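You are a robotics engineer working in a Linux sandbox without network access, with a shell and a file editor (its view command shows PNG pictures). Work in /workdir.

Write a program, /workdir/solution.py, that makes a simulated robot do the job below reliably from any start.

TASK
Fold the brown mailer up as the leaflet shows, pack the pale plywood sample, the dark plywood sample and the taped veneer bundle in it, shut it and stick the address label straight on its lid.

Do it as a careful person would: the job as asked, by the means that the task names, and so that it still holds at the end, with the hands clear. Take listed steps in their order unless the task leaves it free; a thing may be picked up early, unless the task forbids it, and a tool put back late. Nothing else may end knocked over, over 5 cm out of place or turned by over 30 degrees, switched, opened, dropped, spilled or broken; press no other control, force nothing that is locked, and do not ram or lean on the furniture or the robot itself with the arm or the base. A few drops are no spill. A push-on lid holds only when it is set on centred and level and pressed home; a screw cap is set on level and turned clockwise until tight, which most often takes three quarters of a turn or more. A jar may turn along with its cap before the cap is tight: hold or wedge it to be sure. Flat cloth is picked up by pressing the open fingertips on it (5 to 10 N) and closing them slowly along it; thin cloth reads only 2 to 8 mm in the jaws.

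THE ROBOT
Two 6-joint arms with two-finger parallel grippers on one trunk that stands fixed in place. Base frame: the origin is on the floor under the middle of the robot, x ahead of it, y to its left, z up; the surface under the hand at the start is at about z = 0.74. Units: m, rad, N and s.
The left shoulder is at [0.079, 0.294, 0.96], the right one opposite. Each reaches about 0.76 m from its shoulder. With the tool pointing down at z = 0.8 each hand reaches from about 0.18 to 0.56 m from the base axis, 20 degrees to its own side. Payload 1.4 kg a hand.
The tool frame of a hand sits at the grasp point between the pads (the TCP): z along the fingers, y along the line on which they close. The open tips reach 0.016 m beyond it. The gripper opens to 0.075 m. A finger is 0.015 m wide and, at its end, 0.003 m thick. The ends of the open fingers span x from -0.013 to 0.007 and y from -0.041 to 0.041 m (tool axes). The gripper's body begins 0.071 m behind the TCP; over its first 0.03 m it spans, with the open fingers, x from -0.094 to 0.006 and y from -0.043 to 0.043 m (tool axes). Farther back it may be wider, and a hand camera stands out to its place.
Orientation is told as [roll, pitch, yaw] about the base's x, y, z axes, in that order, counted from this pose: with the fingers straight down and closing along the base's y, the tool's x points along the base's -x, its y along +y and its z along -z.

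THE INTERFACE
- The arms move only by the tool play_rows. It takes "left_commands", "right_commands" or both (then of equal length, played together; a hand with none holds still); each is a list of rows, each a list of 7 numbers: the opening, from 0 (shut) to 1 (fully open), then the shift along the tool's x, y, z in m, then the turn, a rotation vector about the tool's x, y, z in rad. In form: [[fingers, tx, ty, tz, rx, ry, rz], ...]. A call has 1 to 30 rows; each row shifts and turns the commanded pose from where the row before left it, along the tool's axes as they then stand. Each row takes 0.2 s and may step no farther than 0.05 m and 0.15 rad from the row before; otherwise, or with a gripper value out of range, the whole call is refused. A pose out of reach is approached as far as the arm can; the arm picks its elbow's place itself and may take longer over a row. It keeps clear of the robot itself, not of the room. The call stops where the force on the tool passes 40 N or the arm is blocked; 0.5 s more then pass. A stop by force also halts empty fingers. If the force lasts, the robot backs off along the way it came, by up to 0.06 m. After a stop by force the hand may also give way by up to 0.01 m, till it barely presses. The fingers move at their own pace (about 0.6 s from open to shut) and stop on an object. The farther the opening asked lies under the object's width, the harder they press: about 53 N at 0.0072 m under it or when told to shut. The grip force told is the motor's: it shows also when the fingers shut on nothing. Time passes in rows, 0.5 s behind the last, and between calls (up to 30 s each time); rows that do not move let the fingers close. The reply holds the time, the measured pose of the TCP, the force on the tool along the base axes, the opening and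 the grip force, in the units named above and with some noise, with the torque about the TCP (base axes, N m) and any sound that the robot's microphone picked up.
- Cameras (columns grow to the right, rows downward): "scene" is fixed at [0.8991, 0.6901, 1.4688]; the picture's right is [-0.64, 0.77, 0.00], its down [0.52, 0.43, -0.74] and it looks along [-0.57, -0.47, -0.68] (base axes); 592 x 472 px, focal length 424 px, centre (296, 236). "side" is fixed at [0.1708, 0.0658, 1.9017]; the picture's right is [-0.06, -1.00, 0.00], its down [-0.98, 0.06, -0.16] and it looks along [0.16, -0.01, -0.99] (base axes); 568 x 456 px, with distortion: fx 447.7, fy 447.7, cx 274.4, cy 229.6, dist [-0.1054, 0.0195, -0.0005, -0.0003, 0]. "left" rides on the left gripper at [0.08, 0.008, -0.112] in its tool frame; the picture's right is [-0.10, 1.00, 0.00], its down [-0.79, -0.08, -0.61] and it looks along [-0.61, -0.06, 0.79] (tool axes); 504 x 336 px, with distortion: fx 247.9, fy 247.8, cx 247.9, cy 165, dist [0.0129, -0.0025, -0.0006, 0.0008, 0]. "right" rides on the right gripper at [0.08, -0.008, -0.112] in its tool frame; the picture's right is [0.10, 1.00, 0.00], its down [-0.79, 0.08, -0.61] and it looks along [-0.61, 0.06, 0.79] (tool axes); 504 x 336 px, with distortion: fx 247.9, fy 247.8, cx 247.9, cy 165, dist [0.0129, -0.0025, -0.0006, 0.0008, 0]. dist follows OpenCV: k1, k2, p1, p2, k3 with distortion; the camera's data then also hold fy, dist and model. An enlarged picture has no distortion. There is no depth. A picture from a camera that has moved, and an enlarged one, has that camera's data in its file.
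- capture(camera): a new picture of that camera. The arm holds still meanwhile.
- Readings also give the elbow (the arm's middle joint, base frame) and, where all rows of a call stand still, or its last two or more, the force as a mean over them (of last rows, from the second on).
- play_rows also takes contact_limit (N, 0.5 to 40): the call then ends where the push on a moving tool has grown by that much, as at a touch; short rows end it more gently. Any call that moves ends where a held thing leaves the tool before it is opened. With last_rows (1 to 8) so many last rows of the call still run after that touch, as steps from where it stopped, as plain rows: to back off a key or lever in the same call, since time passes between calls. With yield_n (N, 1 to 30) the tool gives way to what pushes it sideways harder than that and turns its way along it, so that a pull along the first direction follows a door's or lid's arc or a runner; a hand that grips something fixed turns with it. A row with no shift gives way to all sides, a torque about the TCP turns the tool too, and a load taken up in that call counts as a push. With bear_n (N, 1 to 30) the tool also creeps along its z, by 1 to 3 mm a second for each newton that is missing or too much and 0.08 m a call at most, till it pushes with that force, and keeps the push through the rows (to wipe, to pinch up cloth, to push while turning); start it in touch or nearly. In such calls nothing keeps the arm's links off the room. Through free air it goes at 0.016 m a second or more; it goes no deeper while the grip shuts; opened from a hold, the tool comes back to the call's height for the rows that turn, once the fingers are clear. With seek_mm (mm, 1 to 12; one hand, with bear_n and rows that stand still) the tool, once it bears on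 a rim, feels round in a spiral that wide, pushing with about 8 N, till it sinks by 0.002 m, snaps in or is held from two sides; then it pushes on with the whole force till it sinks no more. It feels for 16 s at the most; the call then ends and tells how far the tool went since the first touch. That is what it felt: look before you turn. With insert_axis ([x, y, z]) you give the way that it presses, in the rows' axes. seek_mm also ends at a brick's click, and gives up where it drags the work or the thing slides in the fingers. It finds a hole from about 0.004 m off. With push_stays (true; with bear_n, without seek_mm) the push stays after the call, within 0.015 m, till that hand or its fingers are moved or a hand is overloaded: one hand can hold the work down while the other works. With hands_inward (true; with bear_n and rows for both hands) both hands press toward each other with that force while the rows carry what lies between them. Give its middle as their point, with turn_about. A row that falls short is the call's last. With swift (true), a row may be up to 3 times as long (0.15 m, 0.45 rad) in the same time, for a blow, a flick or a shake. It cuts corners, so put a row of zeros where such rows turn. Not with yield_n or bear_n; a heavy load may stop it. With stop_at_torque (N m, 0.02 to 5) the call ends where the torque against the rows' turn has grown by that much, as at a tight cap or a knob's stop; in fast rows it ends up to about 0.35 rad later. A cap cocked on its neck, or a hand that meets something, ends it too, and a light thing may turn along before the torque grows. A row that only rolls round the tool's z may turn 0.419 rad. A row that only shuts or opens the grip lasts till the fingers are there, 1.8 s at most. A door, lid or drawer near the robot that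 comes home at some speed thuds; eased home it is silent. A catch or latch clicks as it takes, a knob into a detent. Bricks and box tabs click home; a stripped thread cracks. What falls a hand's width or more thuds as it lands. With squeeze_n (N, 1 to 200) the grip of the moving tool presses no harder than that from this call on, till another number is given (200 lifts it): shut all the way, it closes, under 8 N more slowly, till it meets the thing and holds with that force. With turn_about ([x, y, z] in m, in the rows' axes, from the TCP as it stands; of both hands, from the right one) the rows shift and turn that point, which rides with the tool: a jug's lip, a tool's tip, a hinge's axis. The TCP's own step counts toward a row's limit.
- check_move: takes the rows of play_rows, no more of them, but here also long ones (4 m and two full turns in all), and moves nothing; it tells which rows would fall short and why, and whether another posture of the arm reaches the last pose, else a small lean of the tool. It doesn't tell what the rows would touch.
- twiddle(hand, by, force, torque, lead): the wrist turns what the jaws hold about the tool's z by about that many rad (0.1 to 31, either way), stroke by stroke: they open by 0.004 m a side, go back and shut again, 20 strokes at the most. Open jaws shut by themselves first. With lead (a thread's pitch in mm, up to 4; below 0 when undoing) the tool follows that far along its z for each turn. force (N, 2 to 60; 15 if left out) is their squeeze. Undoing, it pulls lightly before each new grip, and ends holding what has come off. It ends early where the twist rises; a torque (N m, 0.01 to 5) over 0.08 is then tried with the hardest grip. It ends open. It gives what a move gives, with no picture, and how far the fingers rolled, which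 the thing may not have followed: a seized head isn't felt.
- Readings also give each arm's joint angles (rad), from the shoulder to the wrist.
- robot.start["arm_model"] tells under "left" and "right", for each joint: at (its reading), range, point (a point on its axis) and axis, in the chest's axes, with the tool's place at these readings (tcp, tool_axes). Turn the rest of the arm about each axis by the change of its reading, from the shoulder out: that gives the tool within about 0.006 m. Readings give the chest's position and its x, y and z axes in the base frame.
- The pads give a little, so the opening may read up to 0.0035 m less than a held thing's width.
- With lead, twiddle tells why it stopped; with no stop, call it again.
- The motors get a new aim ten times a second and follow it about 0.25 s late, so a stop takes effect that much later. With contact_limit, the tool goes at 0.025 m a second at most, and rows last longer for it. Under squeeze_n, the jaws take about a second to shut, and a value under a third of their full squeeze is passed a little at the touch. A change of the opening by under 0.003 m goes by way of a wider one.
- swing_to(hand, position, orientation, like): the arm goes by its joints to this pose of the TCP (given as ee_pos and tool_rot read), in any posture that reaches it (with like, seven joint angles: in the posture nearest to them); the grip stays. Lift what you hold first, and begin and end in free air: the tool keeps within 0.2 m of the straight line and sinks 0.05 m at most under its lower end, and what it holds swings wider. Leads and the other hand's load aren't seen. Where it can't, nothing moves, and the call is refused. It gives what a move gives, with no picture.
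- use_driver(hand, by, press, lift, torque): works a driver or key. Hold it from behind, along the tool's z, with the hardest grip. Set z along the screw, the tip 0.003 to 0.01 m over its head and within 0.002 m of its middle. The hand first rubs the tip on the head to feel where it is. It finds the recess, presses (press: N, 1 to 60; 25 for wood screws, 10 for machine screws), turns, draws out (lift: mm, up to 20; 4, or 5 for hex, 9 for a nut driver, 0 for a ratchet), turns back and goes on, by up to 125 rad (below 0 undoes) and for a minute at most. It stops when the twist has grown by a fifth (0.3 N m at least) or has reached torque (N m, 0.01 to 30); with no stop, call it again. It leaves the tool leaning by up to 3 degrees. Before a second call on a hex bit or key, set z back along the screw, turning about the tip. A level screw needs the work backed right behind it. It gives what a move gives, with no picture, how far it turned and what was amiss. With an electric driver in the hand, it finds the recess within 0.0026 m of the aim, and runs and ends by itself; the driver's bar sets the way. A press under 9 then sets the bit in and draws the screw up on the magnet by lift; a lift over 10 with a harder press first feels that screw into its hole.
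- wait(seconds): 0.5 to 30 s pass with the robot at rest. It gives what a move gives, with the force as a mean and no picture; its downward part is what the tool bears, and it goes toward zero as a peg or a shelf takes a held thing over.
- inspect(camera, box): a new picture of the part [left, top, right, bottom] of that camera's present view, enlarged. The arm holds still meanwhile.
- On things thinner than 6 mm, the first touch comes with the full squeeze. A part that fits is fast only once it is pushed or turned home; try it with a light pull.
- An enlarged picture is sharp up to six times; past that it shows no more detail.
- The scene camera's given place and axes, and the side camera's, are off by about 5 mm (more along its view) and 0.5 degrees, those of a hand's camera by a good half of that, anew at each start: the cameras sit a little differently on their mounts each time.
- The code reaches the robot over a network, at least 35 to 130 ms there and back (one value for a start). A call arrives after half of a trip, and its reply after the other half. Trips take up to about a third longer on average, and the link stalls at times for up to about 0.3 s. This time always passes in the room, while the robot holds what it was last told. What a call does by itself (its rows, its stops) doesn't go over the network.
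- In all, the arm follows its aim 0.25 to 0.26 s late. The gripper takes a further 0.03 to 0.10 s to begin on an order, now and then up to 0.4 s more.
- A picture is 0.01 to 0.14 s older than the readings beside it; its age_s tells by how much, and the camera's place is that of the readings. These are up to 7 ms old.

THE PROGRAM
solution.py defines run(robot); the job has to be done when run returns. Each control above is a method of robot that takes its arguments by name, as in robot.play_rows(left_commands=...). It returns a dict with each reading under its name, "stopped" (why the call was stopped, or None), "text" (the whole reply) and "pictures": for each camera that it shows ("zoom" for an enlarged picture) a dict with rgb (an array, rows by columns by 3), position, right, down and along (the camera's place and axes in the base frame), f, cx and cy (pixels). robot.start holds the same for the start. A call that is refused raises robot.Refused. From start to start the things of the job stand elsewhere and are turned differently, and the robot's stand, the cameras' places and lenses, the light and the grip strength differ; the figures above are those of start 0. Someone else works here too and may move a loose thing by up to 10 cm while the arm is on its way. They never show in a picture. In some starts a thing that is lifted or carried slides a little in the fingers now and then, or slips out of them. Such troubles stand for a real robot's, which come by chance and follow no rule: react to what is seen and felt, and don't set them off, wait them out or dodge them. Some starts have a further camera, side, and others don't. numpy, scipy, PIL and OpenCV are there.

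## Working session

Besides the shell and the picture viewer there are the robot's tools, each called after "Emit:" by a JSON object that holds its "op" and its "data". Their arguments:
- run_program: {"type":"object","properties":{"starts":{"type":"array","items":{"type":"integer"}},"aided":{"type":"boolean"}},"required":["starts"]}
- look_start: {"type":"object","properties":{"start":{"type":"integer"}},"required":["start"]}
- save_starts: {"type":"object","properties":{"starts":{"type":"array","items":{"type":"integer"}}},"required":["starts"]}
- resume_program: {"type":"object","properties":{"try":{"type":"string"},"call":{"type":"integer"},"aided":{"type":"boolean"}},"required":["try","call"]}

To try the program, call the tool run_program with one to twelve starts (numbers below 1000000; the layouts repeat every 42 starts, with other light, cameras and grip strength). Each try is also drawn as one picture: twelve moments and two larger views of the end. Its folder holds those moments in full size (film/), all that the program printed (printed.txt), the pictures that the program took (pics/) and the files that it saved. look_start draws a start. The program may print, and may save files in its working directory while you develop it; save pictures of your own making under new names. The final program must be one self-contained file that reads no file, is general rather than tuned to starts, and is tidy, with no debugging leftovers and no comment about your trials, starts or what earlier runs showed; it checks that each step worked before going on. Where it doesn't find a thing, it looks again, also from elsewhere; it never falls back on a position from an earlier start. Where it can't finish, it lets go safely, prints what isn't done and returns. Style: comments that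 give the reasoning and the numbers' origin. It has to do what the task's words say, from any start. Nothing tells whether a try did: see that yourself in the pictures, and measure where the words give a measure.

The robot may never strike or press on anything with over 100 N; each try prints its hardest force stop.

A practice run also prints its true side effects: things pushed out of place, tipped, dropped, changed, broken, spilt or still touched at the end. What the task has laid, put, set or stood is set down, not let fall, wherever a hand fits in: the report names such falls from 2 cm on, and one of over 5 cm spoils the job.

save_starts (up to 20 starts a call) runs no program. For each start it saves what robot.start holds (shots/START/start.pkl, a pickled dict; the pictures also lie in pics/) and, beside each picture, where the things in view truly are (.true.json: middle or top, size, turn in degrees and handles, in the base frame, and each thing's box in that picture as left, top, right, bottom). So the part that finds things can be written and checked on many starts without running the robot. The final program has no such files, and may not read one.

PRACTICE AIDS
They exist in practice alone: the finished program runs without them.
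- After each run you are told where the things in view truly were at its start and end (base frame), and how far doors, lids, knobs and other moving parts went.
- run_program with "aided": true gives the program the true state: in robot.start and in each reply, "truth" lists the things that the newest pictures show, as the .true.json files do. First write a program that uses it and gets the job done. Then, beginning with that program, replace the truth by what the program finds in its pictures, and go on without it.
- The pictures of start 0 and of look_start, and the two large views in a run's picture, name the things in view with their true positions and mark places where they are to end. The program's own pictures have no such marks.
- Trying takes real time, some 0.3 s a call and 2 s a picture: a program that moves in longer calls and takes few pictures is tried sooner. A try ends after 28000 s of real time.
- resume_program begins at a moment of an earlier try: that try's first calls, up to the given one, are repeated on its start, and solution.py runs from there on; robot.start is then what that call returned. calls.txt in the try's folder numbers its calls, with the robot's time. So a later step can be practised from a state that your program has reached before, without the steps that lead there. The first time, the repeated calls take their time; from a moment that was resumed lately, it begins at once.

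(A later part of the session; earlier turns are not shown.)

Emit:
{"op": "run_program", "data": {"starts": [33,37,41,75,79,83], "aided": true}}

```text
start 33: the program ran to its end; ended at 481 s after 401 calls; force stops 0; side effects: none; picture: runs/057_start33/film.png
truly, at the start (base frame, m): brown mailer middle [0.448, -0.004, 0.741], turned -111.0 degrees; pale plywood sample middle [0.435, 0.232, 0.749], turned 64.0 degrees; brown mailer inside top [0.452, -0.005, 0.743], turned -111.0 degrees; dark plywood sample middle [0.637, 0.325, 0.749], turned -10.0 degrees; taped veneer bundle middle [0.499, -0.497, 0.749], turned 51.0 degrees; address label middle [0.698, -0.405, 0.815], turned -107.0 degrees; brown mailer front wall middle [0.361, 0.029, 0.741], turned to 0.0 degrees (shut 90.0, open 0.0); brown mailer left front ear middle [0.407, 0.148, 0.741], turned to -0.0 degrees (shut 90.0, open 0.0); brown mailer left outer wall middle [0.495, 0.123, 0.741], turned to 0.0 degrees (shut 90.0, open 0.0); brown mailer right front ear middle [0.317, -0.09, 0.741], turned to -0.0 degrees (shut 90.0, open 0.0); brown mailer left wall top middle [0.508, 0.155, 0.741], turned to 0.0 degrees (shut 90.0, open 0.0); brown mailer left inner wall middle [0.52, 0.188, 0.741], turned to 0.0 degrees (shut 90.0, open 0.0); brown mailer right outer wall middle [0.4, -0.13, 0.741], turned to 0.0 degrees (shut 90.0, open 0.0); brown mailer back wall middle [0.535, -0.036, 0.741], turned to -0.0 degrees (shut 90.0, open 0.0); brown mailer left back ear middle [0.578, 0.083, 0.741], turned to 0.0 degrees (shut 90.0, open 0.0); brown mailer right wall top middle [0.388, -0.163, 0.741], turned to 0.0 degrees (shut 90.0, open 0.0)
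truly, at the end (base frame, m): brown mailer middle [0.425, -0.006, 0.742], turned -116.0 degrees; pale plywood sample middle [0.373, 0.476, 0.749], turned -180.0 degrees; brown mailer inside top [0.429, -0.008, 0.743], turned -116.0 degrees; dark plywood sample middle [0.637, 0.325, 0.749], turned -10.0 degrees; taped veneer bundle middle [0.499, -0.497, 0.749], turned 51.0 degrees; address label middle [0.698, -0.405, 0.815], turned -107.0 degrees; brown mailer front wall middle [0.348, 0.031, 0.762], turned to 40.6 degrees (shut 90.0, open 0.0); brown mailer right front ear middle [0.294, -0.085, 0.761], turned to 0.4 degrees (shut 90.0, open 0.0); brown mailer right lid wing middle [0.529, -0.183, 0.801], turned to 0.0 degrees (shut 90.0, open 0.0); brown mailer right back ear middle [0.449, -0.159, 0.757], turned to 1.3 degrees (shut 90.0, open 0.0); brown mailer right outer wall middle [0.367, -0.128, 0.742], turned to 0.0 degrees (shut 90.0, open 0.0); brown mailer right wall top middle [0.352, -0.159, 0.742], turned to 0.8 degrees (shut 90.0, open 0.0); brown mailer right inner wall middle [0.337, -0.19, 0.742], turned to 0.1 degrees (shut 90.0, open 0.0); brown mailer back wall middle [0.506, -0.044, 0.757], turned to 28.8 degrees (shut 90.0, open 0.0); brown mailer left front ear middle [0.404, 0.145, 0.761], turned to 0.7 degrees (shut 90.0, open 0.0); brown mailer lid middle [0.578, -0.079, 0.801], turned to -0.0 degrees (shut 90.0, open 0.0)
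truly, parts that move: brown mailer front wall turns from 90 (shut) to 0 (open) degrees: 0 at the start, 0 to 72.6 on the way, 40.6 at the end; brown mailer left front ear turns from 90 (shut) to 0 (open) degrees: -0 at the start, -0 to 1 on the way, 0.7 at the end; brown mailer left outer wall turns from 90 (shut) to 0 (open) degrees: 0 at the start, 0 to 0.5 on the way, 0.2 at the end; brown mailer right front ear turns from 90 (shut) to 0 (open) degrees: -0 at the start, -2.1 to 8.6 on the way, 0.4 at the end; brown mailer left wall top turns from 90 (shut) to 0 (open) degrees: 0 at the start, 0 to 0.4 on the way, 0.2 at the end; brown mailer left inner wall turns from 90 (shut) to 0 (open) degrees: 0 at the start, 0 to 0.2 on the way, 0.1 at the end; brown mailer right outer wall turns from 90 (shut) to 0 (open) degrees: 0 at the start, -1 to 0.1 on the way, 0 at the end; brown mailer back wall turns from 90 (shut) to 0 (open) degrees: -0 at the start, -0.8 to 60.1 on the way, 28.8 at the end

start 37: the program ran to its end; ended at 272 s after 210 calls; force stops 0; side effects: none; picture: runs/057_start37/film.png
truly, at the start (base frame, m): brown mailer middle [0.433, 0.022, 0.741], turned -87.0 degrees; pale plywood sample middle [0.467, 0.347, 0.749], turned -161.0 degrees; brown mailer inside top [0.437, 0.022, 0.743], turned -87.0 degrees; dark plywood sample middle [0.479, 0.536, 0.749], turned 110.0 degrees; taped veneer bundle middle [0.36, -0.363, 0.749], turned -102.0 degrees; address label middle [0.64, -0.236, 0.815], turned -53.0 degrees; brown mailer right inner wall middle [0.444, -0.182, 0.741], turned to 0.0 degrees (shut 90.0, open 0.0); brown mailer right wall top middle [0.442, -0.148, 0.741], turned to 0.0 degrees (shut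 90.0, open 0.0); brown mailer left inner wall middle [0.422, 0.226, 0.741], turned to 0.0 degrees (shut 90.0, open 0.0); brown mailer right front ear middle [0.348, -0.11, 0.741], turned to -0.0 degrees (shut 90.0, open 0.0); brown mailer right outer wall middle [0.44, -0.113, 0.741], turned to 0.0 degrees (shut 90.0, open 0.0); brown mailer left wall top middle [0.424, 0.192, 0.741], turned to 0.0 degrees (shut 90.0, open 0.0)
truly, at the end (base frame, m): brown mailer middle [0.442, 0.091, 0.742], turned -99.0 degrees; pale plywood sample middle [0.385, 0.478, 0.749], turned -180.0 degrees; brown mailer inside top [0.446, 0.09, 0.743], turned -99.0 degrees; dark plywood sample middle [0.479, 0.536, 0.749], turned 110.0 degrees; taped veneer bundle middle [0.382, -0.479, 0.749], turned 180.0 degrees; address label middle [0.64, -0.236, 0.815], turned -53.0 degrees; brown mailer left front ear middle [0.374, 0.23, 0.755], turned to -0.0 degrees (shut 90.0, open 0.0); brown mailer front wall middle [0.353, 0.104, 0.755], turned to 25.7 degrees (shut 90.0, open 0.0); brown mailer left outer wall middle [0.463, 0.224, 0.742], turned to 0.1 degrees (shut 90.0, open 0.0); brown mailer left wall top middle [0.468, 0.258, 0.742], turned to -0.0 degrees (shut 90.0, open 0.0); brown mailer left inner wall middle [0.473, 0.292, 0.742], turned to -0.0 degrees (shut 90.0, open 0.0); brown mailer right inner wall middle [0.41, -0.111, 0.742], turned to 0.0 degrees (shut 90.0, open 0.0); brown mailer right front ear middle [0.334, -0.022, 0.755], turned to 0.2 degrees (shut 90.0, open 0.0); brown mailer right wall top middle [0.415, -0.077, 0.742], turned to 0.6 degrees (shut 90.0, open 0.0); brown mailer left back ear middle [0.55, 0.203, 0.753], turned to 0.3 degrees (shut 90.0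, open 0.0); brown mailer right outer wall middle [0.421, -0.043, 0.742], turned to 0.0 degrees (shut 90.0, open 0.0)
truly, parts that move: brown mailer right inner wall turns from 90 (shut) to 0 (open) degrees: 0 at the start, 0 to 0 on the way, 0 at the end; brown mailer right wall top turns from 90 (shut) to 0 (open) degrees: 0 at the start, 0 to 0.7 on the way, 0.6 at the end; brown mailer left inner wall turns from 90 (shut) to 0 (open) degrees: 0 at the start, 0 to 0 on the way, -0 at the end; brown mailer right front ear turns from 90 (shut) to 0 (open) degrees: -0 at the start, -0 to 6 on the way, 0.2 at the end; brown mailer right outer wall turns from 90 (shut) to 0 (open) degrees: 0 at the start, -0.6 to 0.8 on the way, 0 at the end; brown mailer left wall top turns from 90 (shut) to 0 (open) degrees: 0 at the start, 0 to 0 on the way, -0 at the end; brown mailer left outer wall turns from 90 (shut) to 0 (open) degrees: 0 at the start, -0.1 to 0.4 on the way, 0.1 at the end; brown mailer left front ear turns from 90 (shut) to 0 (open) degrees: -0 at the start, -0 to -0 on the way, -0 at the end

start 41: the program ran to its end; ended at 16 s after 21 calls; force stops 0; side effects: none; picture: runs/057_start41/film.png
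truly, at the start (base frame, m): brown mailer middle [0.462, -0.021, 0.741], turned -88.0 degrees; pale plywood sample middle [0.571, 0.234, 0.749], turned 124.0 degrees; brown mailer inside top [0.466, -0.02, 0.743], turned -88.0 degrees; dark plywood sample middle [0.401, 0.331, 0.749], turned 1.0 degrees; taped veneer bundle middle [0.371, -0.337, 0.749], turned 48.0 degrees; address label middle [0.66, -0.33, 0.815], turned -74.0 degrees; brown mailer left front ear middle [0.367, 0.104, 0.741], turned to -0.0 degrees (shut 90.0, open 0.0); brown mailer front wall middle [0.369, -0.023, 0.741], turned to 0.0 degrees (shut 90.0, open 0.0); brown mailer left outer wall middle [0.458, 0.114, 0.741], turned to 0.0 degrees (shut 90.0, open 0.0); brown mailer left wall top middle [0.457, 0.149, 0.741], turned to 0.0 degrees (shut 90.0, open 0.0); brown mailer left inner wall middle [0.456, 0.184, 0.741], turned to 0.0 degrees (shut 90.0, open 0.0); brown mailer right front ear middle [0.374, -0.15, 0.741], turned to -0.0 degrees (shut 90.0, open 0.0); brown mailer left back ear middle [0.55, 0.109, 0.741], turned to 0.0 degrees (shut 90.0, open 0.0); brown mailer right outer wall middle [0.466, -0.155, 0.741], turned to 0.0 degrees (shut 90.0, open 0.0); brown mailer right wall top middle [0.467, -0.19, 0.741], turned to 0.0 degrees (shut 90.0, open 0.0); brown mailer right inner wall middle [0.468, -0.225, 0.741], turned to 0.0 degrees (shut 90.0, open 0.0)
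truly, at the end (base frame, m): brown mailer middle [0.462, -0.021, 0.741], turned -88.0 degrees; pale plywood sample middle [0.634, 0.3, 0.749], turned 109.0 degrees; brown mailer inside top [0.466, -0.02, 0.743], turned -88.0 degrees; dark plywood sample middle [0.401, 0.331, 0.749], turned 1.0 degrees; taped veneer bundle middle [0.371, -0.337, 0.749], turned 48.0 degrees; address label middle [0.66, -0.33, 0.815], turned -74.0 degrees; brown mailer left inner wall middle [0.456, 0.184, 0.741], turned to 0.0 degrees (shut 90.0, open 0.0); brown mailer left back ear middle [0.55, 0.109, 0.741], turned to 0.0 degrees (shut 90.0, open 0.0); brown mailer left lid wing middle [0.644, 0.1, 0.741], turned to 0.0 degrees (shut 90.0, open 0.0); brown mailer left wall top middle [0.457, 0.149, 0.741], turned to 0.0 degrees (shut 90.0, open 0.0); brown mailer left outer wall middle [0.458, 0.114, 0.741], turned to 0.0 degrees (shut 90.0, open 0.0); leaflet middle [0.832, 0.377, 0.873], turned -91.0 degrees; brown mailer left front ear middle [0.367, 0.104, 0.741], turned to -0.0 degrees (shut 90.0, open 0.0); brown mailer lid middle [0.646, -0.015, 0.741], turned to -0.0 degrees (shut 90.0, open 0.0); brown mailer back wall middle [0.555, -0.018, 0.741], turned to -0.0 degrees (shut 90.0, open 0.0); brown mailer tuck flap middle [0.734, -0.013, 0.741], turned to -0.0 degrees (shut 90.0, open 0.0)
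truly, parts that move: brown mailer left front ear turns from 90 (shut) to 0 (open) degrees: -0 at the start, -0 to -0 on the way, -0 at the end; brown mailer front wall turns from 90 (shut) to 0 (open) degrees: 0 at the start, 0 to 0 on the way, 0 at the end; brown mailer left outer wall turns from 90 (shut) to 0 (open) degrees: 0 at the start, 0 to 0 on the way, 0 at the end; brown mailer left wall top turns from 90 (shut) to 0 (open) degrees: 0 at the start, 0 to 0 on the way, 0 at the end; brown mailer left inner wall turns from 90 (shut) to 0 (open) degrees: 0 at the start, 0 to 0 on the way, 0 at the end; brown mailer right front ear turns from 90 (shut) to 0 (open) degrees: -0 at the start, -0 to -0 on the way, -0 at the end; brown mailer left back ear turns from 90 (shut) to 0 (open) degrees: 0 at the start, 0 to 0 on the way, 0 at the end; brown mailer right outer wall turns from 90 (shut) to 0 (open) degrees: 0 at the start, 0 to 0 on the way, 0 at the end

start 75: the program ran to its end; ended at 1004 s after 679 calls; force stops 0; side effects: sample box lid is still touched; sample box flap is still touched; picture: runs/057_start75/film.png
truly, at the start (base frame, m): brown mailer middle [0.448, -0.004, 0.741], turned -111.0 degrees; pale plywood sample middle [0.435, 0.232, 0.749], turned 64.0 degrees; brown mailer inside top [0.452, -0.005, 0.743], turned -111.0 degrees; dark plywood sample middle [0.637, 0.325, 0.749], turned -10.0 degrees; taped veneer bundle middle [0.499, -0.497, 0.749], turned 51.0 degrees; address label middle [0.698, -0.405, 0.815], turned -107.0 degrees; brown mailer left front ear middle [0.407, 0.148, 0.741], turned to -0.0 degrees (shut 90.0, open 0.0); brown mailer front wall middle [0.361, 0.029, 0.741],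 turned to 0.0 degrees (shut 90.0, open 0.0); brown mailer left outer wall middle [0.495, 0.123, 0.741], turned to 0.0 degrees (shut 90.0, open 0.0); brown mailer left wall top middle [0.508, 0.155, 0.741], turned to 0.0 degrees (shut 90.0, open 0.0); brown mailer left inner wall middle [0.52, 0.188, 0.741], turned to 0.0 degrees (shut 90.0, open 0.0); brown mailer right front ear middle [0.317, -0.09, 0.741], turned to -0.0 degrees (shut 90.0, open 0.0); brown mailer left back ear middle [0.578, 0.083, 0.741], turned to 0.0 degrees (shut 90.0, open 0.0); brown mailer right outer wall middle [0.4, -0.13, 0.741], turned to 0.0 degrees (shut 90.0, open 0.0); brown mailer back wall middle [0.535, -0.036, 0.741], turned to -0.0 degrees (shut 90.0, open 0.0); brown mailer right wall top middle [0.388, -0.163, 0.741], turned to 0.0 degrees (shut 90.0, open 0.0)
truly, at the end (base frame, m): brown mailer middle [0.267, 0.265, 0.915], turned -57.0 degrees; pale plywood sample middle [0.375, 0.477, 0.749], turned -180.0 degrees; brown mailer inside top [0.27, 0.267, 0.916], turned -57.0 degrees; dark plywood sample middle [0.637, 0.325, 0.749], turned -10.0 degrees; taped veneer bundle middle [0.499, -0.497, 0.749], turned 51.0 degrees; address label middle [0.698, -0.405, 0.815], turned -107.0 degrees; brown mailer lid middle [0.294, 0.283, 1.034], turned to 21.3 degrees (shut 90.0, open 0.0); brown mailer tuck flap middle [0.256, 0.26, 1.068], turned to 112.0 degrees (shut 90.0, open 0.0); brown mailer left lid wing middle [0.228, 0.345, 1.025], turned to 100.6 degrees (shut 90.0, open 0.0); brown mailer right lid wing middle [0.324, 0.196, 1.026], turned to 94.4 degrees (shut 90.0, open 0.0); brown mailer back wall middle [0.317, 0.297, 0.949], turned to 91.1 degrees (shut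 90.0, open 0.0); brown mailer front wall middle [0.213, 0.23, 0.943], turned to 87.2 degrees (shut 90.0, open 0.0); brown mailer right wall top middle [0.319, 0.18, 0.979], turned to 81.1 degrees (shut 90.0, open 0.0); brown mailer left wall top middle [0.21, 0.348, 0.977], turned to 81.2 degrees (shut 90.0, open 0.0); brown mailer right inner wall middle [0.318, 0.183, 0.949], turned to 98.2 degrees (shut 90.0, open 0.0); brown mailer left inner wall middle [0.213, 0.345, 0.947], turned to 98.0 degrees (shut 90.0, open 0.0)
truly, parts that move: brown mailer left front ear turns from 90 (shut) to 0 (open) degrees: -0 at the start, -12.7 to 144 on the way, 89.5 at the end; brown mailer front wall turns from 90 (shut) to 0 (open) degrees: 0 at the start, 0 to 140.9 on the way, 87.2 at the end; brown mailer left outer wall turns from 90 (shut) to 0 (open) degrees: 0 at the start, 0 to 90.4 on the way, 89.6 at the end; brown mailer left wall top turns from 90 (shut) to 0 (open) degrees: 0 at the start, 0 to 98.3 on the way, 81.2 at the end; brown mailer left inner wall turns from 90 (shut) to 0 (open) degrees: 0 at the start, 0 to 111 on the way, 98 at the end; brown mailer right front ear turns from 90 (shut) to 0 (open) degrees: -0 at the start, -12.7 to 146.6 on the way, 89.5 at the end; brown mailer left back ear turns from 90 (shut) to 0 (open) degrees: 0 at the start, 0 to 147.4 on the way, 89.6 at the end; brown mailer right outer wall turns from 90 (shut) to 0 (open) degrees: 0 at the start, -1 to 90.4 on the way, 89.6 at the end

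start 79: the program ran to its end; ended at 1097 s after 715 calls; force stops 0; side effects: none; picture: runs/057_start79/film.png
truly, at the start (base frame, m): brown mailer middle [0.433, 0.022, 0.741], turned -87.0 degrees; pale plywood sample middle [0.467, 0.347, 0.749], turned -161.0 degrees; brown mailer inside top [0.437, 0.022, 0.743], turned -87.0 degrees; dark plywood sample middle [0.479, 0.536, 0.749], turned 110.0 degrees; taped veneer bundle middle [0.36, -0.363, 0.749], turned -102.0 degrees; address label middle [0.64, -0.236, 0.815], turned -53.0 degrees; brown mailer left front ear middle [0.334, 0.144, 0.741], turned to -0.0 degrees (shut 90.0, open 0.0); brown mailer left outer wall middle [0.425, 0.157, 0.741], turned to 0.0 degrees (shut 90.0, open 0.0); brown mailer left wall top middle [0.424, 0.192, 0.741], turned to 0.0 degrees (shut 90.0, open 0.0); brown mailer front wall middle [0.34, 0.017, 0.741], turned to 0.0 degrees (shut 90.0, open 0.0); brown mailer left inner wall middle [0.422, 0.226, 0.741], turned to 0.0 degrees (shut 90.0, open 0.0); brown mailer right front ear middle [0.348, -0.11, 0.741], turned to -0.0 degrees (shut 90.0, open 0.0); brown mailer left back ear middle [0.517, 0.154, 0.741], turned to 0.0 degrees (shut 90.0, open 0.0); brown mailer right outer wall middle [0.44, -0.113, 0.741], turned to 0.0 degrees (shut 90.0, open 0.0); brown mailer right wall top middle [0.442, -0.148, 0.741], turned to 0.0 degrees (shut 90.0, open 0.0); brown mailer right inner wall middle [0.444, -0.182, 0.741], turned to 0.0 degrees (shut 90.0, open 0.0)
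truly, at the end (base frame, m): brown mailer middle [0.331, -0.025, 0.741], turned -73.0 degrees; pale plywood sample middle [0.328, 0.014, 0.752], turned -164.0 degrees; brown mailer inside top [0.335, -0.024, 0.743], turned -73.0 degrees; dark plywood sample middle [0.338, -0.017, 0.77], turned 17.0 degrees; taped veneer bundle middle [0.344, -0.054, 0.752], turned -163.0 degrees; address label middle [0.64, -0.236, 0.815], turned -53.0 degrees; brown mailer left lid wing middle [0.329, 0.085, 0.861], turned to 51.4 degrees (shut 90.0, open 0.0); brown mailer right lid wing middle [0.382, -0.106, 0.86], turned to 90.4 degrees (shut 90.0, open 0.0); brown mailer tuck flap middle [0.342, -0.022, 0.933], turned to 54.9 degrees (shut 90.0, open 0.0); brown mailer right wall top middle [0.36, -0.121, 0.805], turned to 80.4 degrees (shut 90.0, open 0.0); brown mailer left wall top middle [0.302, 0.07, 0.804], turned to 93.7 degrees (shut 90.0, open 0.0); brown mailer right front ear middle [0.328, -0.131, 0.771], turned to 89.6 degrees (shut 90.0, open 0.0); brown mailer right outer wall middle [0.361, -0.125, 0.773], turned to 89.6 degrees (shut 90.0, open 0.0); brown mailer right inner wall middle [0.359, -0.118, 0.775], turned to 98.9 degrees (shut 90.0, open 0.0); brown mailer left outer wall middle [0.301, 0.074, 0.773], turned to 89.6 degrees (shut 90.0, open 0.0); brown mailer left back ear middle [0.334, 0.08, 0.771], turned to 89.6 degrees (shut 90.0, open 0.0)
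truly, parts that move: brown mailer left front ear turns from 90 (shut) to 0 (open) degrees: -0 at the start, -15 to 144.3 on the way, 89.6 at the end; brown mailer left outer wall turns from 90 (shut) to 0 (open) degrees: 0 at the start, -0.2 to 90.4 on the way, 89.6 at the end; brown mailer left wall top turns from 90 (shut) to 0 (open) degrees: 0 at the start, -0.1 to 98.4 on the way, 93.7 at the end; brown mailer front wall turns from 90 (shut) to 0 (open) degrees: 0 at the start, 0 to 142.1 on the way, 90.6 at the end; brown mailer left inner wall turns from 90 (shut) to 0 (open) degrees: 0 at the start, -0.1 to 109.5 on the way, 85.7 at the end; brown mailer right front ear turns from 90 (shut) to 0 (open) degrees: -0 at the start, -15 to 145 on the way, 89.6 at the end; brown mailer left back ear turns from 90 (shut) to 0 (open) degrees: 0 at the start, 0 to 142.1 on the way, 89.6 at the end; brown mailer right outer wall turns from 90 (shut) to 0 (open) degrees: 0 at the start, -0.7 to 90.4 on the way, 89.6 at the end

start 83: the program ran to its end; ended at 1118 s after 735 calls; force stops 0; side effects: none; picture: runs/057_start83/film.png
truly, at the start (base frame, m): brown mailer middle [0.462, -0.021, 0.741], turned -88.0 degrees; pale plywood sample middle [0.571, 0.234, 0.749], turned 124.0 degrees; brown mailer inside top [0.466, -0.02, 0.743], turned -88.0 degrees; dark plywood sample middle [0.401, 0.331, 0.749], turned 1.0 degrees; taped veneer bundle middle [0.371, -0.337, 0.749], turned 48.0 degrees; address label middle [0.66, -0.33, 0.815], turned -74.0 degrees; brown mailer right front ear middle [0.374, -0.15, 0.741], turned to -0.0 degrees (shut 90.0, open 0.0); brown mailer left front ear middle [0.367, 0.104, 0.741], turned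 to -0.0 degrees (shut 90.0, open 0.0); brown mailer left inner wall middle [0.456, 0.184, 0.741], turned to 0.0 degrees (shut 90.0, open 0.0); brown mailer left wall top middle [0.457, 0.149, 0.741], turned to 0.0 degrees (shut 90.0, open 0.0); brown mailer left outer wall middle [0.458, 0.114, 0.741], turned to 0.0 degrees (shut 90.0, open 0.0); brown mailer front wall middle [0.369, -0.023, 0.741], turned to 0.0 degrees (shut 90.0, open 0.0); brown mailer right outer wall middle [0.466, -0.155, 0.741], turned to 0.0 degrees (shut 90.0, open 0.0); brown mailer right wall top middle [0.467, -0.19, 0.741], turned to 0.0 degrees (shut 90.0, open 0.0); brown mailer right inner wall middle [0.468, -0.225, 0.741], turned to 0.0 degrees (shut 90.0, open 0.0); brown mailer left back ear middle [0.55, 0.109, 0.741], turned to 0.0 degrees (shut 90.0, open 0.0)
truly, at the end (base frame, m): brown mailer middle [0.312, 0.022, 0.741], turned -71.0 degrees; pale plywood sample middle [0.303, 0.058, 0.752], turned -162.0 degrees; brown mailer inside top [0.316, 0.023, 0.743], turned -71.0 degrees; dark plywood sample middle [0.386, 0.577, 0.749], turned 0.0 degrees; taped veneer bundle middle [0.499, -0.249, 0.749], turned 15.0 degrees; address label middle [0.66, -0.33, 0.815], turned -74.0 degrees; brown mailer left lid wing middle [0.296, 0.115, 0.852], turned to 87.7 degrees (shut 90.0, open 0.0); brown mailer left wall top middle [0.28, 0.117, 0.805], turned to 83.8 degrees (shut 90.0, open 0.0); brown mailer tuck flap middle [0.299, 0.017, 0.92], turned to 55.3 degrees (shut 90.0, open 0.0); brown mailer right lid wing middle [0.354, -0.057, 0.852], turned to 98.5 degrees (shut 90.0, open 0.0); brown mailer left outer wall middle [0.279, 0.12, 0.773], turned to 89.6 degrees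 (shut 90.0, open 0.0); brown mailer left back ear middle [0.312, 0.127, 0.771], turned to 89.6 degrees (shut 90.0, open 0.0); brown mailer lid middle [0.347, 0.034, 0.86], turned to 21.7 degrees (shut 90.0, open 0.0); brown mailer left inner wall middle [0.281, 0.113, 0.774], turned to 95.5 degrees (shut 90.0, open 0.0); brown mailer right wall top middle [0.344, -0.073, 0.805], turned to 83.4 degrees (shut 90.0, open 0.0); brown mailer left front ear middle [0.246, 0.105, 0.773], turned to 89.5 degrees (shut 90.0, open 0.0)
truly, parts that move: brown mailer right front ear turns from 90 (shut) to 0 (open) degrees: -0 at the start, -6.8 to 149.2 on the way, 89.5 at the end; brown mailer left front ear turns from 90 (shut) to 0 (open) degrees: -0 at the start, -18.7 to 145.4 on the way, 89.5 at the end; brown mailer left inner wall turns from 90 (shut) to 0 (open) degrees: 0 at the start, -0.1 to 111.1 on the way, 95.5 at the end; brown mailer left wall top turns from 90 (shut) to 0 (open) degrees: 0 at the start, -0.1 to 98.3 on the way, 83.8 at the end; brown mailer left outer wall turns from 90 (shut) to 0 (open) degrees: 0 at the start, 0 to 90.4 on the way, 89.6 at the end; brown mailer front wall turns from 90 (shut) to 0 (open) degrees: 0 at the start, 0 to 143.1 on the way, 87.4 at the end; brown mailer right outer wall turns from 90 (shut) to 0 (open) degrees: 0 at the start, -2.1 to 90.4 on the way, 89.6 at the end; brown mailer right wall top turns from 90 (shut) to 0 (open) degrees: 0 at the start, 0 to 98.3 on the way, 83.4 at the end
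```

```bash
cd /workdir; for s in 75 79 83; do echo "== $s"; sed -n '/plan roll r/,$p' runs/057_start$s/log.txt | grep -E "^(RETRY|FAIL|plan|transfer|SHUT|EASED|LIGHT|SLID|OPEN|PRESSED|ROLLED|   !!)" | cut -c1-110; done; for s in 33 37 41; do echo "== $s"; grep -E "^(RETRY|FAIL|plan|EAR|ANG|haul)" runs/057_start$s/log.txt | cut -c1-110|tail -32 | tr '\n' ';'; done
```

```text
== 75
plan roll r 3.5 right [ 97.5 -12.   80. ] [ 0.   0.5 -0.9] [ 0.  -0.9 -0.5] hold ('lbe', -144, 40, -1)
SHUT 0 [90.0, 69.9, 110.2] 90.2 84.1 8.4
LIGHT 0 [90.0, 69.9, 110.1] 90.2 84.1 9.2
   !! heard: click, click
SLID 1 [89.8, 80.3, 100.1] 90.2 84.1 9.1
OPEN 1 [89.6, 80.3, 99.0] 90.2 84.1 23.900000000000002
ROLLED 1 [89.6, 80.3, 99.0] 90.2 84.1 23.900000000000002
plan roll l 3.2 left [-97.5 -12.   80. ] [ 0.   0.5 -0.9] [ 0.  -0.9 -0.5] hold ('fw', 32, 40, 1)
SHUT 0 [90.0, 69.1, 111.0] 91.0 86.7 8.5
LIGHT 0 [90.0, 70.2, 109.8] 91.0 86.7 9.1
   !! heard: click, click
SLID 1 [90.2, 81.2, 99.1] 91.0 86.8 9.4
OPEN 1 [89.6, 81.1, 98.2] 91.0 86.8 24.6
ROLLED 1 [89.6, 81.1, 98.2] 91.0 86.8 24.6
plan rlw 1.3 right 137 hold [-32.  -63.4  37.9] [ 0.5  0.  -0.9] 0
plan llw 1.4 left -137 hold [ 32.  -63.4  37.9] [-0.5  0.  -0.9] 0
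plan llw 4.1 left -137 hold [ 32.  -63.4  37.9] [-0.3  0.  -0.9] 0
FAIL no transfer
plan twist tf 8.9 left [{'tf': 95, 'l': -8}, {'l': 0, 'tf': 54.0}] [-30.   63.8 202. ] [ 0.5 -0.  -0.9] [-0.9 
plan close 1.5 left [  0.   51.3 168.9] [ 0.5  0.  -0.9] [53, 53, 59, 61, 55, 47, 51, 60, 71, 75, 74, 75, 75, 
FAIL no label
== 79
plan roll r 3.3 right [ 97.5 -12.   80. ] [ 0.   0.5 -0.9] [ 0.  -0.9 -0.5] hold ('lbe', -144, 40, -1)
SHUT 0 [90.0, 69.9, 110.2] 90.3 84.7 8.5
LIGHT 0 [90.0, 69.9, 110.1] 90.3 84.7 9.4
   !! heard: click, click
SLID 1 [89.7, 80.3, 100.1] 90.3 84.7 9.2
OPEN 1 [89.6, 80.2, 99.0] 90.3 84.7 23.5
ROLLED 1 [89.6, 80.2, 99.0] 90.3 84.7 23.5
plan roll l 3.2 left [-97.5 -12.   80. ] [ 0.   0.5 -0.9] [ 0.  -0.9 -0.5] hold ('fw', 32, 40, 1)
SHUT 0 [90.0, 70.6, 109.5] 91.2 86.9 8.6
LIGHT 0 [90.0, 70.6, 109.4] 91.2 86.9 9.0
   !! heard: click, click
SLID 1 [90.1, 81.4, 98.9] 91.2 86.9 9.5
OPEN 1 [89.6, 81.3, 98.0] 91.2 86.9 24.2
ROLLED 1 [89.6, 81.3, 98.0] 91.2 86.9 24.2
plan rlw 1.4 right 137 hold [-32.  -63.4  37.9] [ 0.5  0.  -0.9] 0
plan llw 1.3 left -137 hold [ 32.  -63.4  37.9] [-0.5  0.  -0.9] 0
plan llw 3.2 left -137 hold [ 32.  -63.4  37.9] [-0.8  0.  -0.6] 0
FAIL gave up
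transfer pale 1.4 left [-460.4  187.4    6.9] [ 0.2  0.5 -0.8] [-30.    4.    9.9]
transfer pale 1.4 left [-512.3  180.6    6.9] [ 0.2  0.5 -0.8] [-30.    4.    9.9]
transfer pale 1.4 left [-547.3  175.8    6.9] [ 0.2  0.5 -0.8] [-30.    4.    9.9]
transfer taped 1.5 right [ 434.4 -160.3    6.9] [ 0.2  0.5 -0.8] [30.   4.   9.9]
transfer dark 1.4 left [-479.   295.3    6.9] [-0.6  0.  -0.8] [-0.   4.  27.9]
plan twist tf 12.4 left [{'tf': 95, 'l': -8}, {'l': 0, 'tf': 54.0}] [-25.   57.8 201. ] [ 0.3  0.  -0.9] [-0.9
plan close 1.5 left [  0.   50.  168.4] [ 0.5  0.  -0.9] [55, 55, 59, 61, 55, 47, 51, 61, 72, 75, 75, 75, 75, 
FAIL no label
== 83
plan roll r 3.3 right [ 97.5 -12.   80. ] [ 0.   0.5 -0.9] [ 0.  -0.9 -0.5] hold ('lbe', -144, 40, -1)
SHUT 0 [90.0, 70.1, 110.0] 90.4 85.3 8.5
LIGHT 0 [90.0, 70.1, 109.9] 90.4 85.3 8.9
   !! heard: click, click
SLID 1 [89.8, 83.3, 97.1] 90.4 85.3 9.1
OPEN 1 [89.6, 83.1, 96.2] 90.4 85.3 24.400000000000002
ROLLED 1 [89.6, 83.1, 96.2] 90.4 85.3 24.400000000000002
plan roll l 3.2 left [-97.5 -12.   80. ] [ 0.   0.5 -0.9] [ 0.  -0.9 -0.5] hold ('fw', 32, 40, 1)
SHUT 0 [90.0, 68.9, 111.1] 90.9 86.6 8.200000000000001
LIGHT 0 [90.0, 69.0, 111.0] 90.9 86.6 9.0
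   !! heard: click, click
SLID 1 [89.7, 82.7, 97.7] 90.9 86.6 9.700000000000001
OPEN 1 [89.6, 82.5, 96.8] 90.9 86.7 24.2
ROLLED 1 [89.6, 82.5, 96.8] 90.9 86.7 24.2
plan rlw 1.3 right 137 hold [-32.  -63.4  37.9] [ 0.3  0.  -0.9] 0
plan rlw 3.4 right 137 hold [-32.  -63.4  37.9] [ 0.3  0.  -0.9] 0
plan llw 1.4 left -137 hold [ 32.  -63.4  37.9] [-0.2  0.1 -1. ] 0
plan llw 0.7 left -137 hold [ 32.  -63.4  37.9] [-0.3  0.  -0.9] 0
transfer pale 0.8 left [-448.9   74.5    6.3] [ 0.   0.5 -0.9] [-30.    4.    9.3]
transfer taped 8.0 right [506.7   6.7   5.5] [ 0.   0.3 -1. ] [30.   4.   8.5]
transfer taped 8.0 right [523.3  57.6   5.5] [ 0.   0.3 -1. ] [30.   4.   8.5]
transfer taped 8.0 right [534.5  88.9   5.5] [ 0.   0.3 -1. ] [30.   4.   8.5]
   !! heard: thud | stopped in row 19 (right hand): the held thing left the tool; the commanded pose is now th
FAIL stopped
plan twist tf 6.9 right [{'tf': 95, 'l': -8}, {'l': 0, 'tf': 54.0}] [ 36.   84.5 201.7] [-0.6 -0.1 -0.8] [ 0.8
plan close 1.2 left [  0.   69.  181.5] [ 0.3  0.1 -1. ] [57, 57, 59, 60, 53, 44, 44, 47, 52, 54, 52, 75, 75, 
FAIL no label
== 33
ANG 50.8 {};plan ear fw 0.9 right (1, -1, 1, 32) 60 hold [-44.  -22.    4.5] [ 0.  0. -1.] 56;EAR 0 43.3;EAR 1 43.2;EAR 2 42.8;EAR 3 43.6;EAR 4 43.6;EAR 5 43.1;EAR 6 43.4;EAR 7 43.2;EAR 8 43.3;EAR 9 43.7;RETRY ear slips;ANG 225.8 {};plan ear fw 0.8 right (1, -1, 1, 26) 60 hold [-44.  -44.    4.5] [ 0.  0. -1.] 56;EAR 0 42.8;EAR 1 42.8;EAR 2 42.4;EAR 3 43.0;EAR 4 43.2;EAR 5 42.9;EAR 6 42.6;EAR 7 44.8;EAR 8 53.3;ANG 413.2 {'fw': 41};plan ear bw 1.2 right (1, 1, 1, 26) 60 hold [-44.  -22.    4.5] [ 0.  0. -1.] 56;EAR 0 54.199999999999996;ANG 468.3 {'fw': 41, 'bw': 29};plan bw 15.6 right 80 hold [ 66.  -44.    4.5] [-0.2  0.7 -0.7] 40;RETRY short;FAIL short;ANG 480.8 {'fw': 41,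 'bw': 29};== 37
ANG 7.7 {};plan haul 0.0 left (1, -1, -1, 26);EAR 0 54.699999999999996;haul 63.8 L[38 -84 12] d[5 5 4] F[0 0 1] o55 box[-61 16 4]-18/2 bw=2 fw=5;ANG 69.4 {};plan ear fw 1.4 right (1, -1, 1, 38) 60 hold [-22.  -22.    4.5] [ 0.  0. -1.] 56;EAR 0 54.199999999999996;ANG 119.8 {'fw': 26};plan ear bw 1.2 right (1, 1, 1, 26) 60 hold [-44.  -22.    4.5] [ 0.  0. -1.] 56;EAR 0 42.4;EAR 1 43.6;EAR 2 42.6;EAR 3 54.4;ANG 216.2 {'fw': 26, 'bw': 28};plan bw 20.4 right 80 hold [ 66.  -44.    4.5] [-0.2  0.7 -0.7] 56;ANG 268.9 {'rbe': 2, 'fw': 26, 'bw': 22};RETRY no plan;ANG 268.9 {'rbe': 2, 'fw': 26, 'bw': 22};RETRY no plan;ANG 268.9 {'rbe': 2, 'fw': 26, 'bw': 22};FAIL gave up;ANG 268.9 {'rbe': 2, 'fw': 26, 'bw': 22};== 41
ANG 7.7 {};FAIL no transfer;ANG 14.6 {};
```

```bash
cd /workdir; for s in 75; do echo "== $s"; sed -n '/plan rlw/,$p' runs/057_start$s/log.txt | grep -v "^anchor\|no pose" | cut -c1-165; done
```

```text
== 75
plan rlw 1.3 right 137 hold [-32.  -63.4  37.9] [ 0.5  0.  -0.9] 0
grab 735.8 L[-32 -63 36] d[0 1 -2] F[0 -1 0] o2 box[0 0 2]0/0 
handle 737.2 L[-32 -63 37] d[0 1 -1] F[-2 -1 12] o2 box[0 0 1]0/0 
in 738.8 R[137 81 117] d[-1 -2 -2] F[0 2 0] 
in 739.7 R[136 66 118] d[-1 -1 -2] F[0 3 0] box[0 0 2]0/0 rlw=2
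rlw0r44x0 740.7 R[135 53 119] d[-2 0 -1] F[2 4 -1] box[0 0 2]0/1 rlw=9
rlw17r44x0 741.6 R[132 43 121] d[0 3 1] F[2 5 0] box[0 0 4]0/3 fw=89 rlw=13
rlw29r44x0 742.6 R[128 36 122] d[1 5 3] F[3 5 0] box[0 0 6]0/4 rlw=18
rlw39r43x0 743.6 R[121 30 123] d[0 5 3] F[3 4 0] rlw=33
rlw52r42x1 744.5 R[112 24 123] d[-1 4 3] F[3 5 -1] rlw=56
rlw67r40x1 745.5 R[99 21 122] d[-2 4 2] F[4 5 -1] box[0 -1 6]0/4 rlw=86
rlw86r40x0 746.5 R[79 16 122] d[-8 -1 3] F[1 2 0] box[0 -1 5]0/4 rlw=118
rlw112r45x-1 747.6 R[63 28 124] d[-4 6 5] F[2 -1 0] box[-1 0 4]0/3 l=-3 rlw=141
rlw138r43x-1 748.8 R[53 46 123] d[-1 9 3] F[2 2 -1] box[-1 0 2]0/0 fw=87 rlw=160
top 761.4 L[-33 -62 37] d[-1 2 -1] F[-1 1 13] o2 R[53 46 123] d[-1 9 3] F[2 2 -1] box[-1 0 1]0/0 
out 763.5 R[102 13 120] d[0 -1 0] F[1 2 0] box[-1 0 2]0/0 rlw=95
ANG 776.1 {'lfe': 90, 'fw': 87, 'low': 90, 'lwt': 81, 'liw': 98, 'rfe': 90, 'lbe': 90, 'row': 90, 'bw': 90, 'rwt': 80, 'riw': 99, 'rbe': 90, 'rlw': 95}
plan llw 1.4 left -137 hold [ 32.  -63.4  37.9] [-0.5  0.  -0.9] 0
grab 788.0 R[31 -64 37] d[-1 0 -1] F[1 -1 0] o2 box[-1 -1 2]0/0 l=-1
handle 789.4 R[31 -63 39] d[-1 1 1] F[1 -1 15] o2 
in 791.0 L[-139 84 115] d[0 0 -5] F[0 2 0] 
in 792.1 L[-137 68 116] d[0 1 -3] F[-1 3 -1] 
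llw-1r45x0 793.1 L[-137 56 118] d[0 1 -2] F[-1 4 0] box[-1 -1 2]0/1 llw=8
llw14r45x0 794.0 L[-134 48 120] d[-1 5 -1] F[-2 5 0] box[-1 -1 3]0/2 llw=12
llw24r44x0 794.8 L[-130 41 122] d[0 5 1] F[-1 2 0] box[-1 -1 5]0/3 fw=90 llw=14
llw34r43x1 795.8 L[-125 38 124] d[-1 9 3] F[-2 2 0] box[-1 -1 5]0/4 llw=18
llw42r40x1 796.5 L[-119 35 124] d[-1 7 3] F[-4 3 0] llw=29
llw51r38x1 797.3 L[-112 34 124] d[0 9 4] F[-4 4 0] llw=42
llw62r34x2 798.3 L[-105 40 127] d[-2 13 6] F[-5 2 0] llw=37
llw68r25x2 799.2 L[-96 46 129] d[3 12 8] F[-3 -1 1] box[0 -1 6]0/4 l=8 llw=20
llw90r16x2 800.2 L[-91 56 129] d[0 14 8] F[-5 -2 2] box[3 1 5]-2/3 l=5
llw147r6x2 801.6 L[-85 84 136] d[0 29 17] F[0 0 0] box[4 1 2]-2/1 l=2
top 814.2 L[-85 84 136] d[0 29 17] F[0 0 0] R[32 -63 38] d[0 1 0] F[1 0 14] o2 box[3 1 2]-2/1 
out 816.7 L[-103 36 133] d[-1 20 12] F[0 4 1] box[-2 -6 4]3/3 l=10 llw=26
ANG 829.5 {'lfe': 90, 'fw': 91, 'low': 90, 'lwt': 81, 'liw': 98, 'rfe': 90, 'lbe': 90, 'row': 90, 'bw': 91, 'rwt': 80, 'riw': 99, 'rbe': 90, 'rlw': 94, 'llw': 25}
plan llw 4.1 left -137 hold [ 32.  -63.4  37.9] [-0.3  0.  -0.9] 0
grab 842.6 R[30 -61 41] d[-2 0 3] F[1 0 4] o2 box[0 -1 1]0/0 l=2
handle 844.0 R[31 -63 41] d[0 1 3] F[0 0 14] o2 box[0 -1 5]0/4 
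in 845.5 L[-143 54 115] d[-2 -3 -5] F[-2 -1 1] 
in 846.5 L[-134 43 118] d[0 1 -1] F[1 2 0] 
llw25r45x0 847.4 L[-129 32 118] d[0 0 -1] F[0 1 0] box[0 -1 6]0/4 llw=36
llw41r45x0 848.4 L[-118 24 121] d[2 2 3] F[-2 2 1] llw=51
llw57r42x0 849.4 L[-106 18 119] d[3 2 1] F[-5 0 1] llw=78
llw76r42x0 850.3 L[-91 17 119] d[2 5 1] F[-4 1 1] llw=107
llw96r40x-1 851.3 L[-75 19 121] d[4 4 3] F[-3 -2 1] box[0 -1 5]0/4 l=-2 llw=128
llw119r42x-1 852.5 L[-56 32 127] d[7 8 9] F[-1 0 2] box[0 -1 2]0/0 fw=88 llw=145
llw150r44x-1 853.6 L[-47 52 127] d[4 16 8] F[-1 -2 -2] llw=168
top 866.2 L[-47 52 127] d[4 16 8] F[-1 -2 -2] R[31 -63 41] d[0 1 3] F[-1 0 13] o2 box[1 0 2]0/0 
out 868.4 L[-104 15 118] d[1 1 1] F[-1 0 -1] llw=101
ANG 881.6 {'lfe': 90, 'fw': 87, 'low': 90, 'lwt': 81, 'liw': 98, 'rfe': 90, 'lbe': 90, 'row': 90, 'bw': 90, 'rwt': 81, 'riw': 98, 'rbe': 90, 'rlw': 94, 'llw': 101}
FAIL no transfer
ANG 881.6 {'lfe': 90, 'fw': 87, 'low': 90, 'lwt': 81, 'liw': 98, 'rfe': 90, 'lbe': 90, 'row': 90, 'bw': 90, 'rwt': 81, 'riw': 98, 'rbe': 90, 'rlw': 94, 'llw': 101}
plan twist tf 8.9 left [{'tf': 95, 'l': -8}, {'l': 0, 'tf': 54.0}] [-30.   63.8 202. ] [ 0.5 -0.  -0.9] [-0.9 -0.  -0.5] None
at 886.6 L[-32 64 199] d[-2 0 -3] F[-1 -2 0] o28 box[0 0 1]0/0 
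held 888.5 L[-30 64 197] d[0 0 -5] F[-2 0 0] o2 R[173 -218 284] d[-3 -3 -1] F[1 0 -2] o75 box[0 -1 2]1/0 
twist 890.1 L[-30 52 197] d[0 -9 -4] F[2 0 4] o2 box[0 1 2]-1/0 l=5 tf=12
twist 891.7 L[-30 52 193] d[0 -7 -4] F[2 -1 4] o2 box[0 13 1]-1/0 l=8 tf=32
twist 893.2 L[-27 56 190] d[3 -2 -2] F[1 -1 5] o2 box[3 21 2]-1/0 tf=54
twist 895.0 L[-26 58 185] d[4 -2 1] F[1 -1 5] o2 box[2 22 1]-2/0 tf=79
top 909.5 L[-26 58 185] d[4 -2 1] F[1 -1 5] o2 R[173 -218 284] d[-3 -3 -1] F[0 0 -1] o75 
twist 910.9 L[-26 51 188] d[3 0 -1] F[1 1 1] o2 box[3 22 2]-1/0 tf=60
twist 912.5 L[-30 48 192] d[0 1 -3] F[2 0 2] o2 box[-1 14 1]0/0 tf=45
open 914.7 L[-31 49 193] d[-1 3 -1] F[0 -1 -1] o18 box[0 13 1]0/0 l=3
off 916.2 L[-60 5 226] d[2 1 0] F[1 0 0] o18 box[-3 12 1]2/0 
ANG 919.8 {'lfe': 90, 'fw': 87, 'low': 90, 'lwt': 81, 'liw': 98, 'rfe': 90, 'lbe': 90, 'row': 90, 'bw': 91, 'rwt': 81, 'riw': 98, 'rbe': 90, 'rlw': 94, 'llw': 101, '
plan close 1.5 left [  0.   51.3 168.9] [ 0.5  0.  -0.9] [53, 53, 59, 61, 55, 47, 51, 60, 71, 75, 74, 75, 75, 75, 75]
at 926.1 L[-4 80 222] d[0 0 -3] F[-3 -1 0] o54 box[0 0 1]0/0 
close0 928.0 L[-3 67 197] d[-3 -5 -7] F[0 1 2] o59 box[0 -8 1]1/0 l=9 tf=62
close0 928.7 L[-4 67 197] d[-4 -5 -7] F[-2 0 1] o59 
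close1 930.5 L[-3 59 185] d[-3 -4 -1] F[1 1 4] o61 l=13 tf=79
close2 932.1 L[-4 57 171] d[-4 6 2] F[-1 -1 6] o55 tf=110
close2 932.9 L[-4 57 171] d[-4 5 2] F[0 0 5] o55 
close2 933.7 L[-3 55 171] d[-3 4 2] F[-1 0 4] o55 
close3 935.5 L[1 40 157] d[1 3 2] F[0 0 5] o47 box[1 -5 1]0/0 tf=115
close4 937.5 L[7 32 143] d[7 9 8] F[1 0 4] o54 box[1 0 1]0/0 l=22
close4 939.0 L[6 30 141] d[6 6 6] F[0 0 4] o50 box[1 2 1]1/0 l=25
close5 941.0 L[7 29 124] d[7 12 11] F[-1 -1 12] o62 box[1 3 1]1/0 l=30
close5 941.8 L[7 28 123] d[7 10 10] F[-2 0 11] o62 
close5 942.5 L[8 28 124] d[8 10 12] F[-2 -1 13] o62 
close6 944.4 L[6 34 103] d[6 13 7] F[0 0 11] o72 box[1 -2 1]1/0 l=33
close6 945.2 L[6 35 103] d[6 14 7] F[1 1 12] o72 
close6 945.9 L[6 35 102] d[6 13 7] F[0 2 11] o72 
close7 946.8 L[6 35 99] d[6 12 9] F[-1 2 12] o75 l=36
close7 947.6 L[6 35 98] d[6 12 9] F[-1 2 14] o75 
close7 948.3 L[7 35 98] d[7 12 9] F[-1 1 13] o75 
close8 949.7 L[6 32 96] d[6 14 10] F[-1 1 10] o75 l=41
close8 950.5 L[6 33 96] d[6 14 10] F[0 1 11] o75 
close8 951.2 L[6 33 96] d[6 14 10] F[-1 1 10] o75 
close9 953.0 L[9 0 98] d[9 -4 10] F[1 3 10] o75 box[2 -33 1]0/0 tf=113
close9 953.8 L[9 -1 97] d[9 -4 9] F[2 2 9] o75 
close9 954.5 L[8 0 97] d[8 -4 9] F[0 1 10] o75 
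close10 955.6 L[9 -2 96] d[9 5 14] F[-3 2 15] o75 box[3 -34 1]0/0 l=44
close10 956.6 L[9 -2 95] d[9 5 14] F[-1 1 14] o75 
close10 957.3 L[9 -2 95] d[9 5 14] F[-2 1 14] o75 
close11 958.6 L[10 -3 92] d[10 14 22] F[-2 2 18] o75 l=48 tf=115
close11 959.4 L[9 -3 92] d[9 14 22] F[-3 0 18] o75 
close11 960.1 L[9 -3 92] d[9 14 22] F[-3 1 16] o75 
press 960.9 L[9 0 95] d[0 4 3] F[-1 0 9] o75 l=44
pressed 976.4 L[9 0 95] d[0 4 3] F[-1 0 9] o75 R[168 -235 285] d[-3 -2 0] F[0 0 0] o75 
off 979.0 L[-15 -22 104] d[5 2 3] F[3 1 0] o75 box[-17 -55 4]3/4 l=36 tf=113
ANG 982.0 {'lfe': 90, 'fw': 87, 'low': 90, 'lwt': 81, 'liw': 98, 'rfe': 90, 'lbe': 90, 'row': 90, 'bw': 91, 'rwt': 81, 'riw': 98, 'rbe': 90, 'rlw': 94, 'llw': 101, '
label inf [ 0.5  0.5 -0.7]
FAIL no label
ANG 982.0 {'lfe': 90, 'fw': 87, 'low': 90, 'lwt': 81, 'liw': 98, 'rfe': 90, 'lbe': 90, 'row': 90, 'bw': 91, 'rwt': 81, 'riw': 98, 'rbe': 90, 'rlw': 94, 'llw': 101, '
ANG 1003.3 {'lfe': 90, 'fw': 87, 'low': 90, 'lwt': 81, 'liw': 98, 'rfe': 90, 'lbe': 90, 'row': 90, 'bw': 91, 'rwt': 81, 'riw': 98, 'rbe': 90, 'rlw': 94, 'llw': 101, 
```

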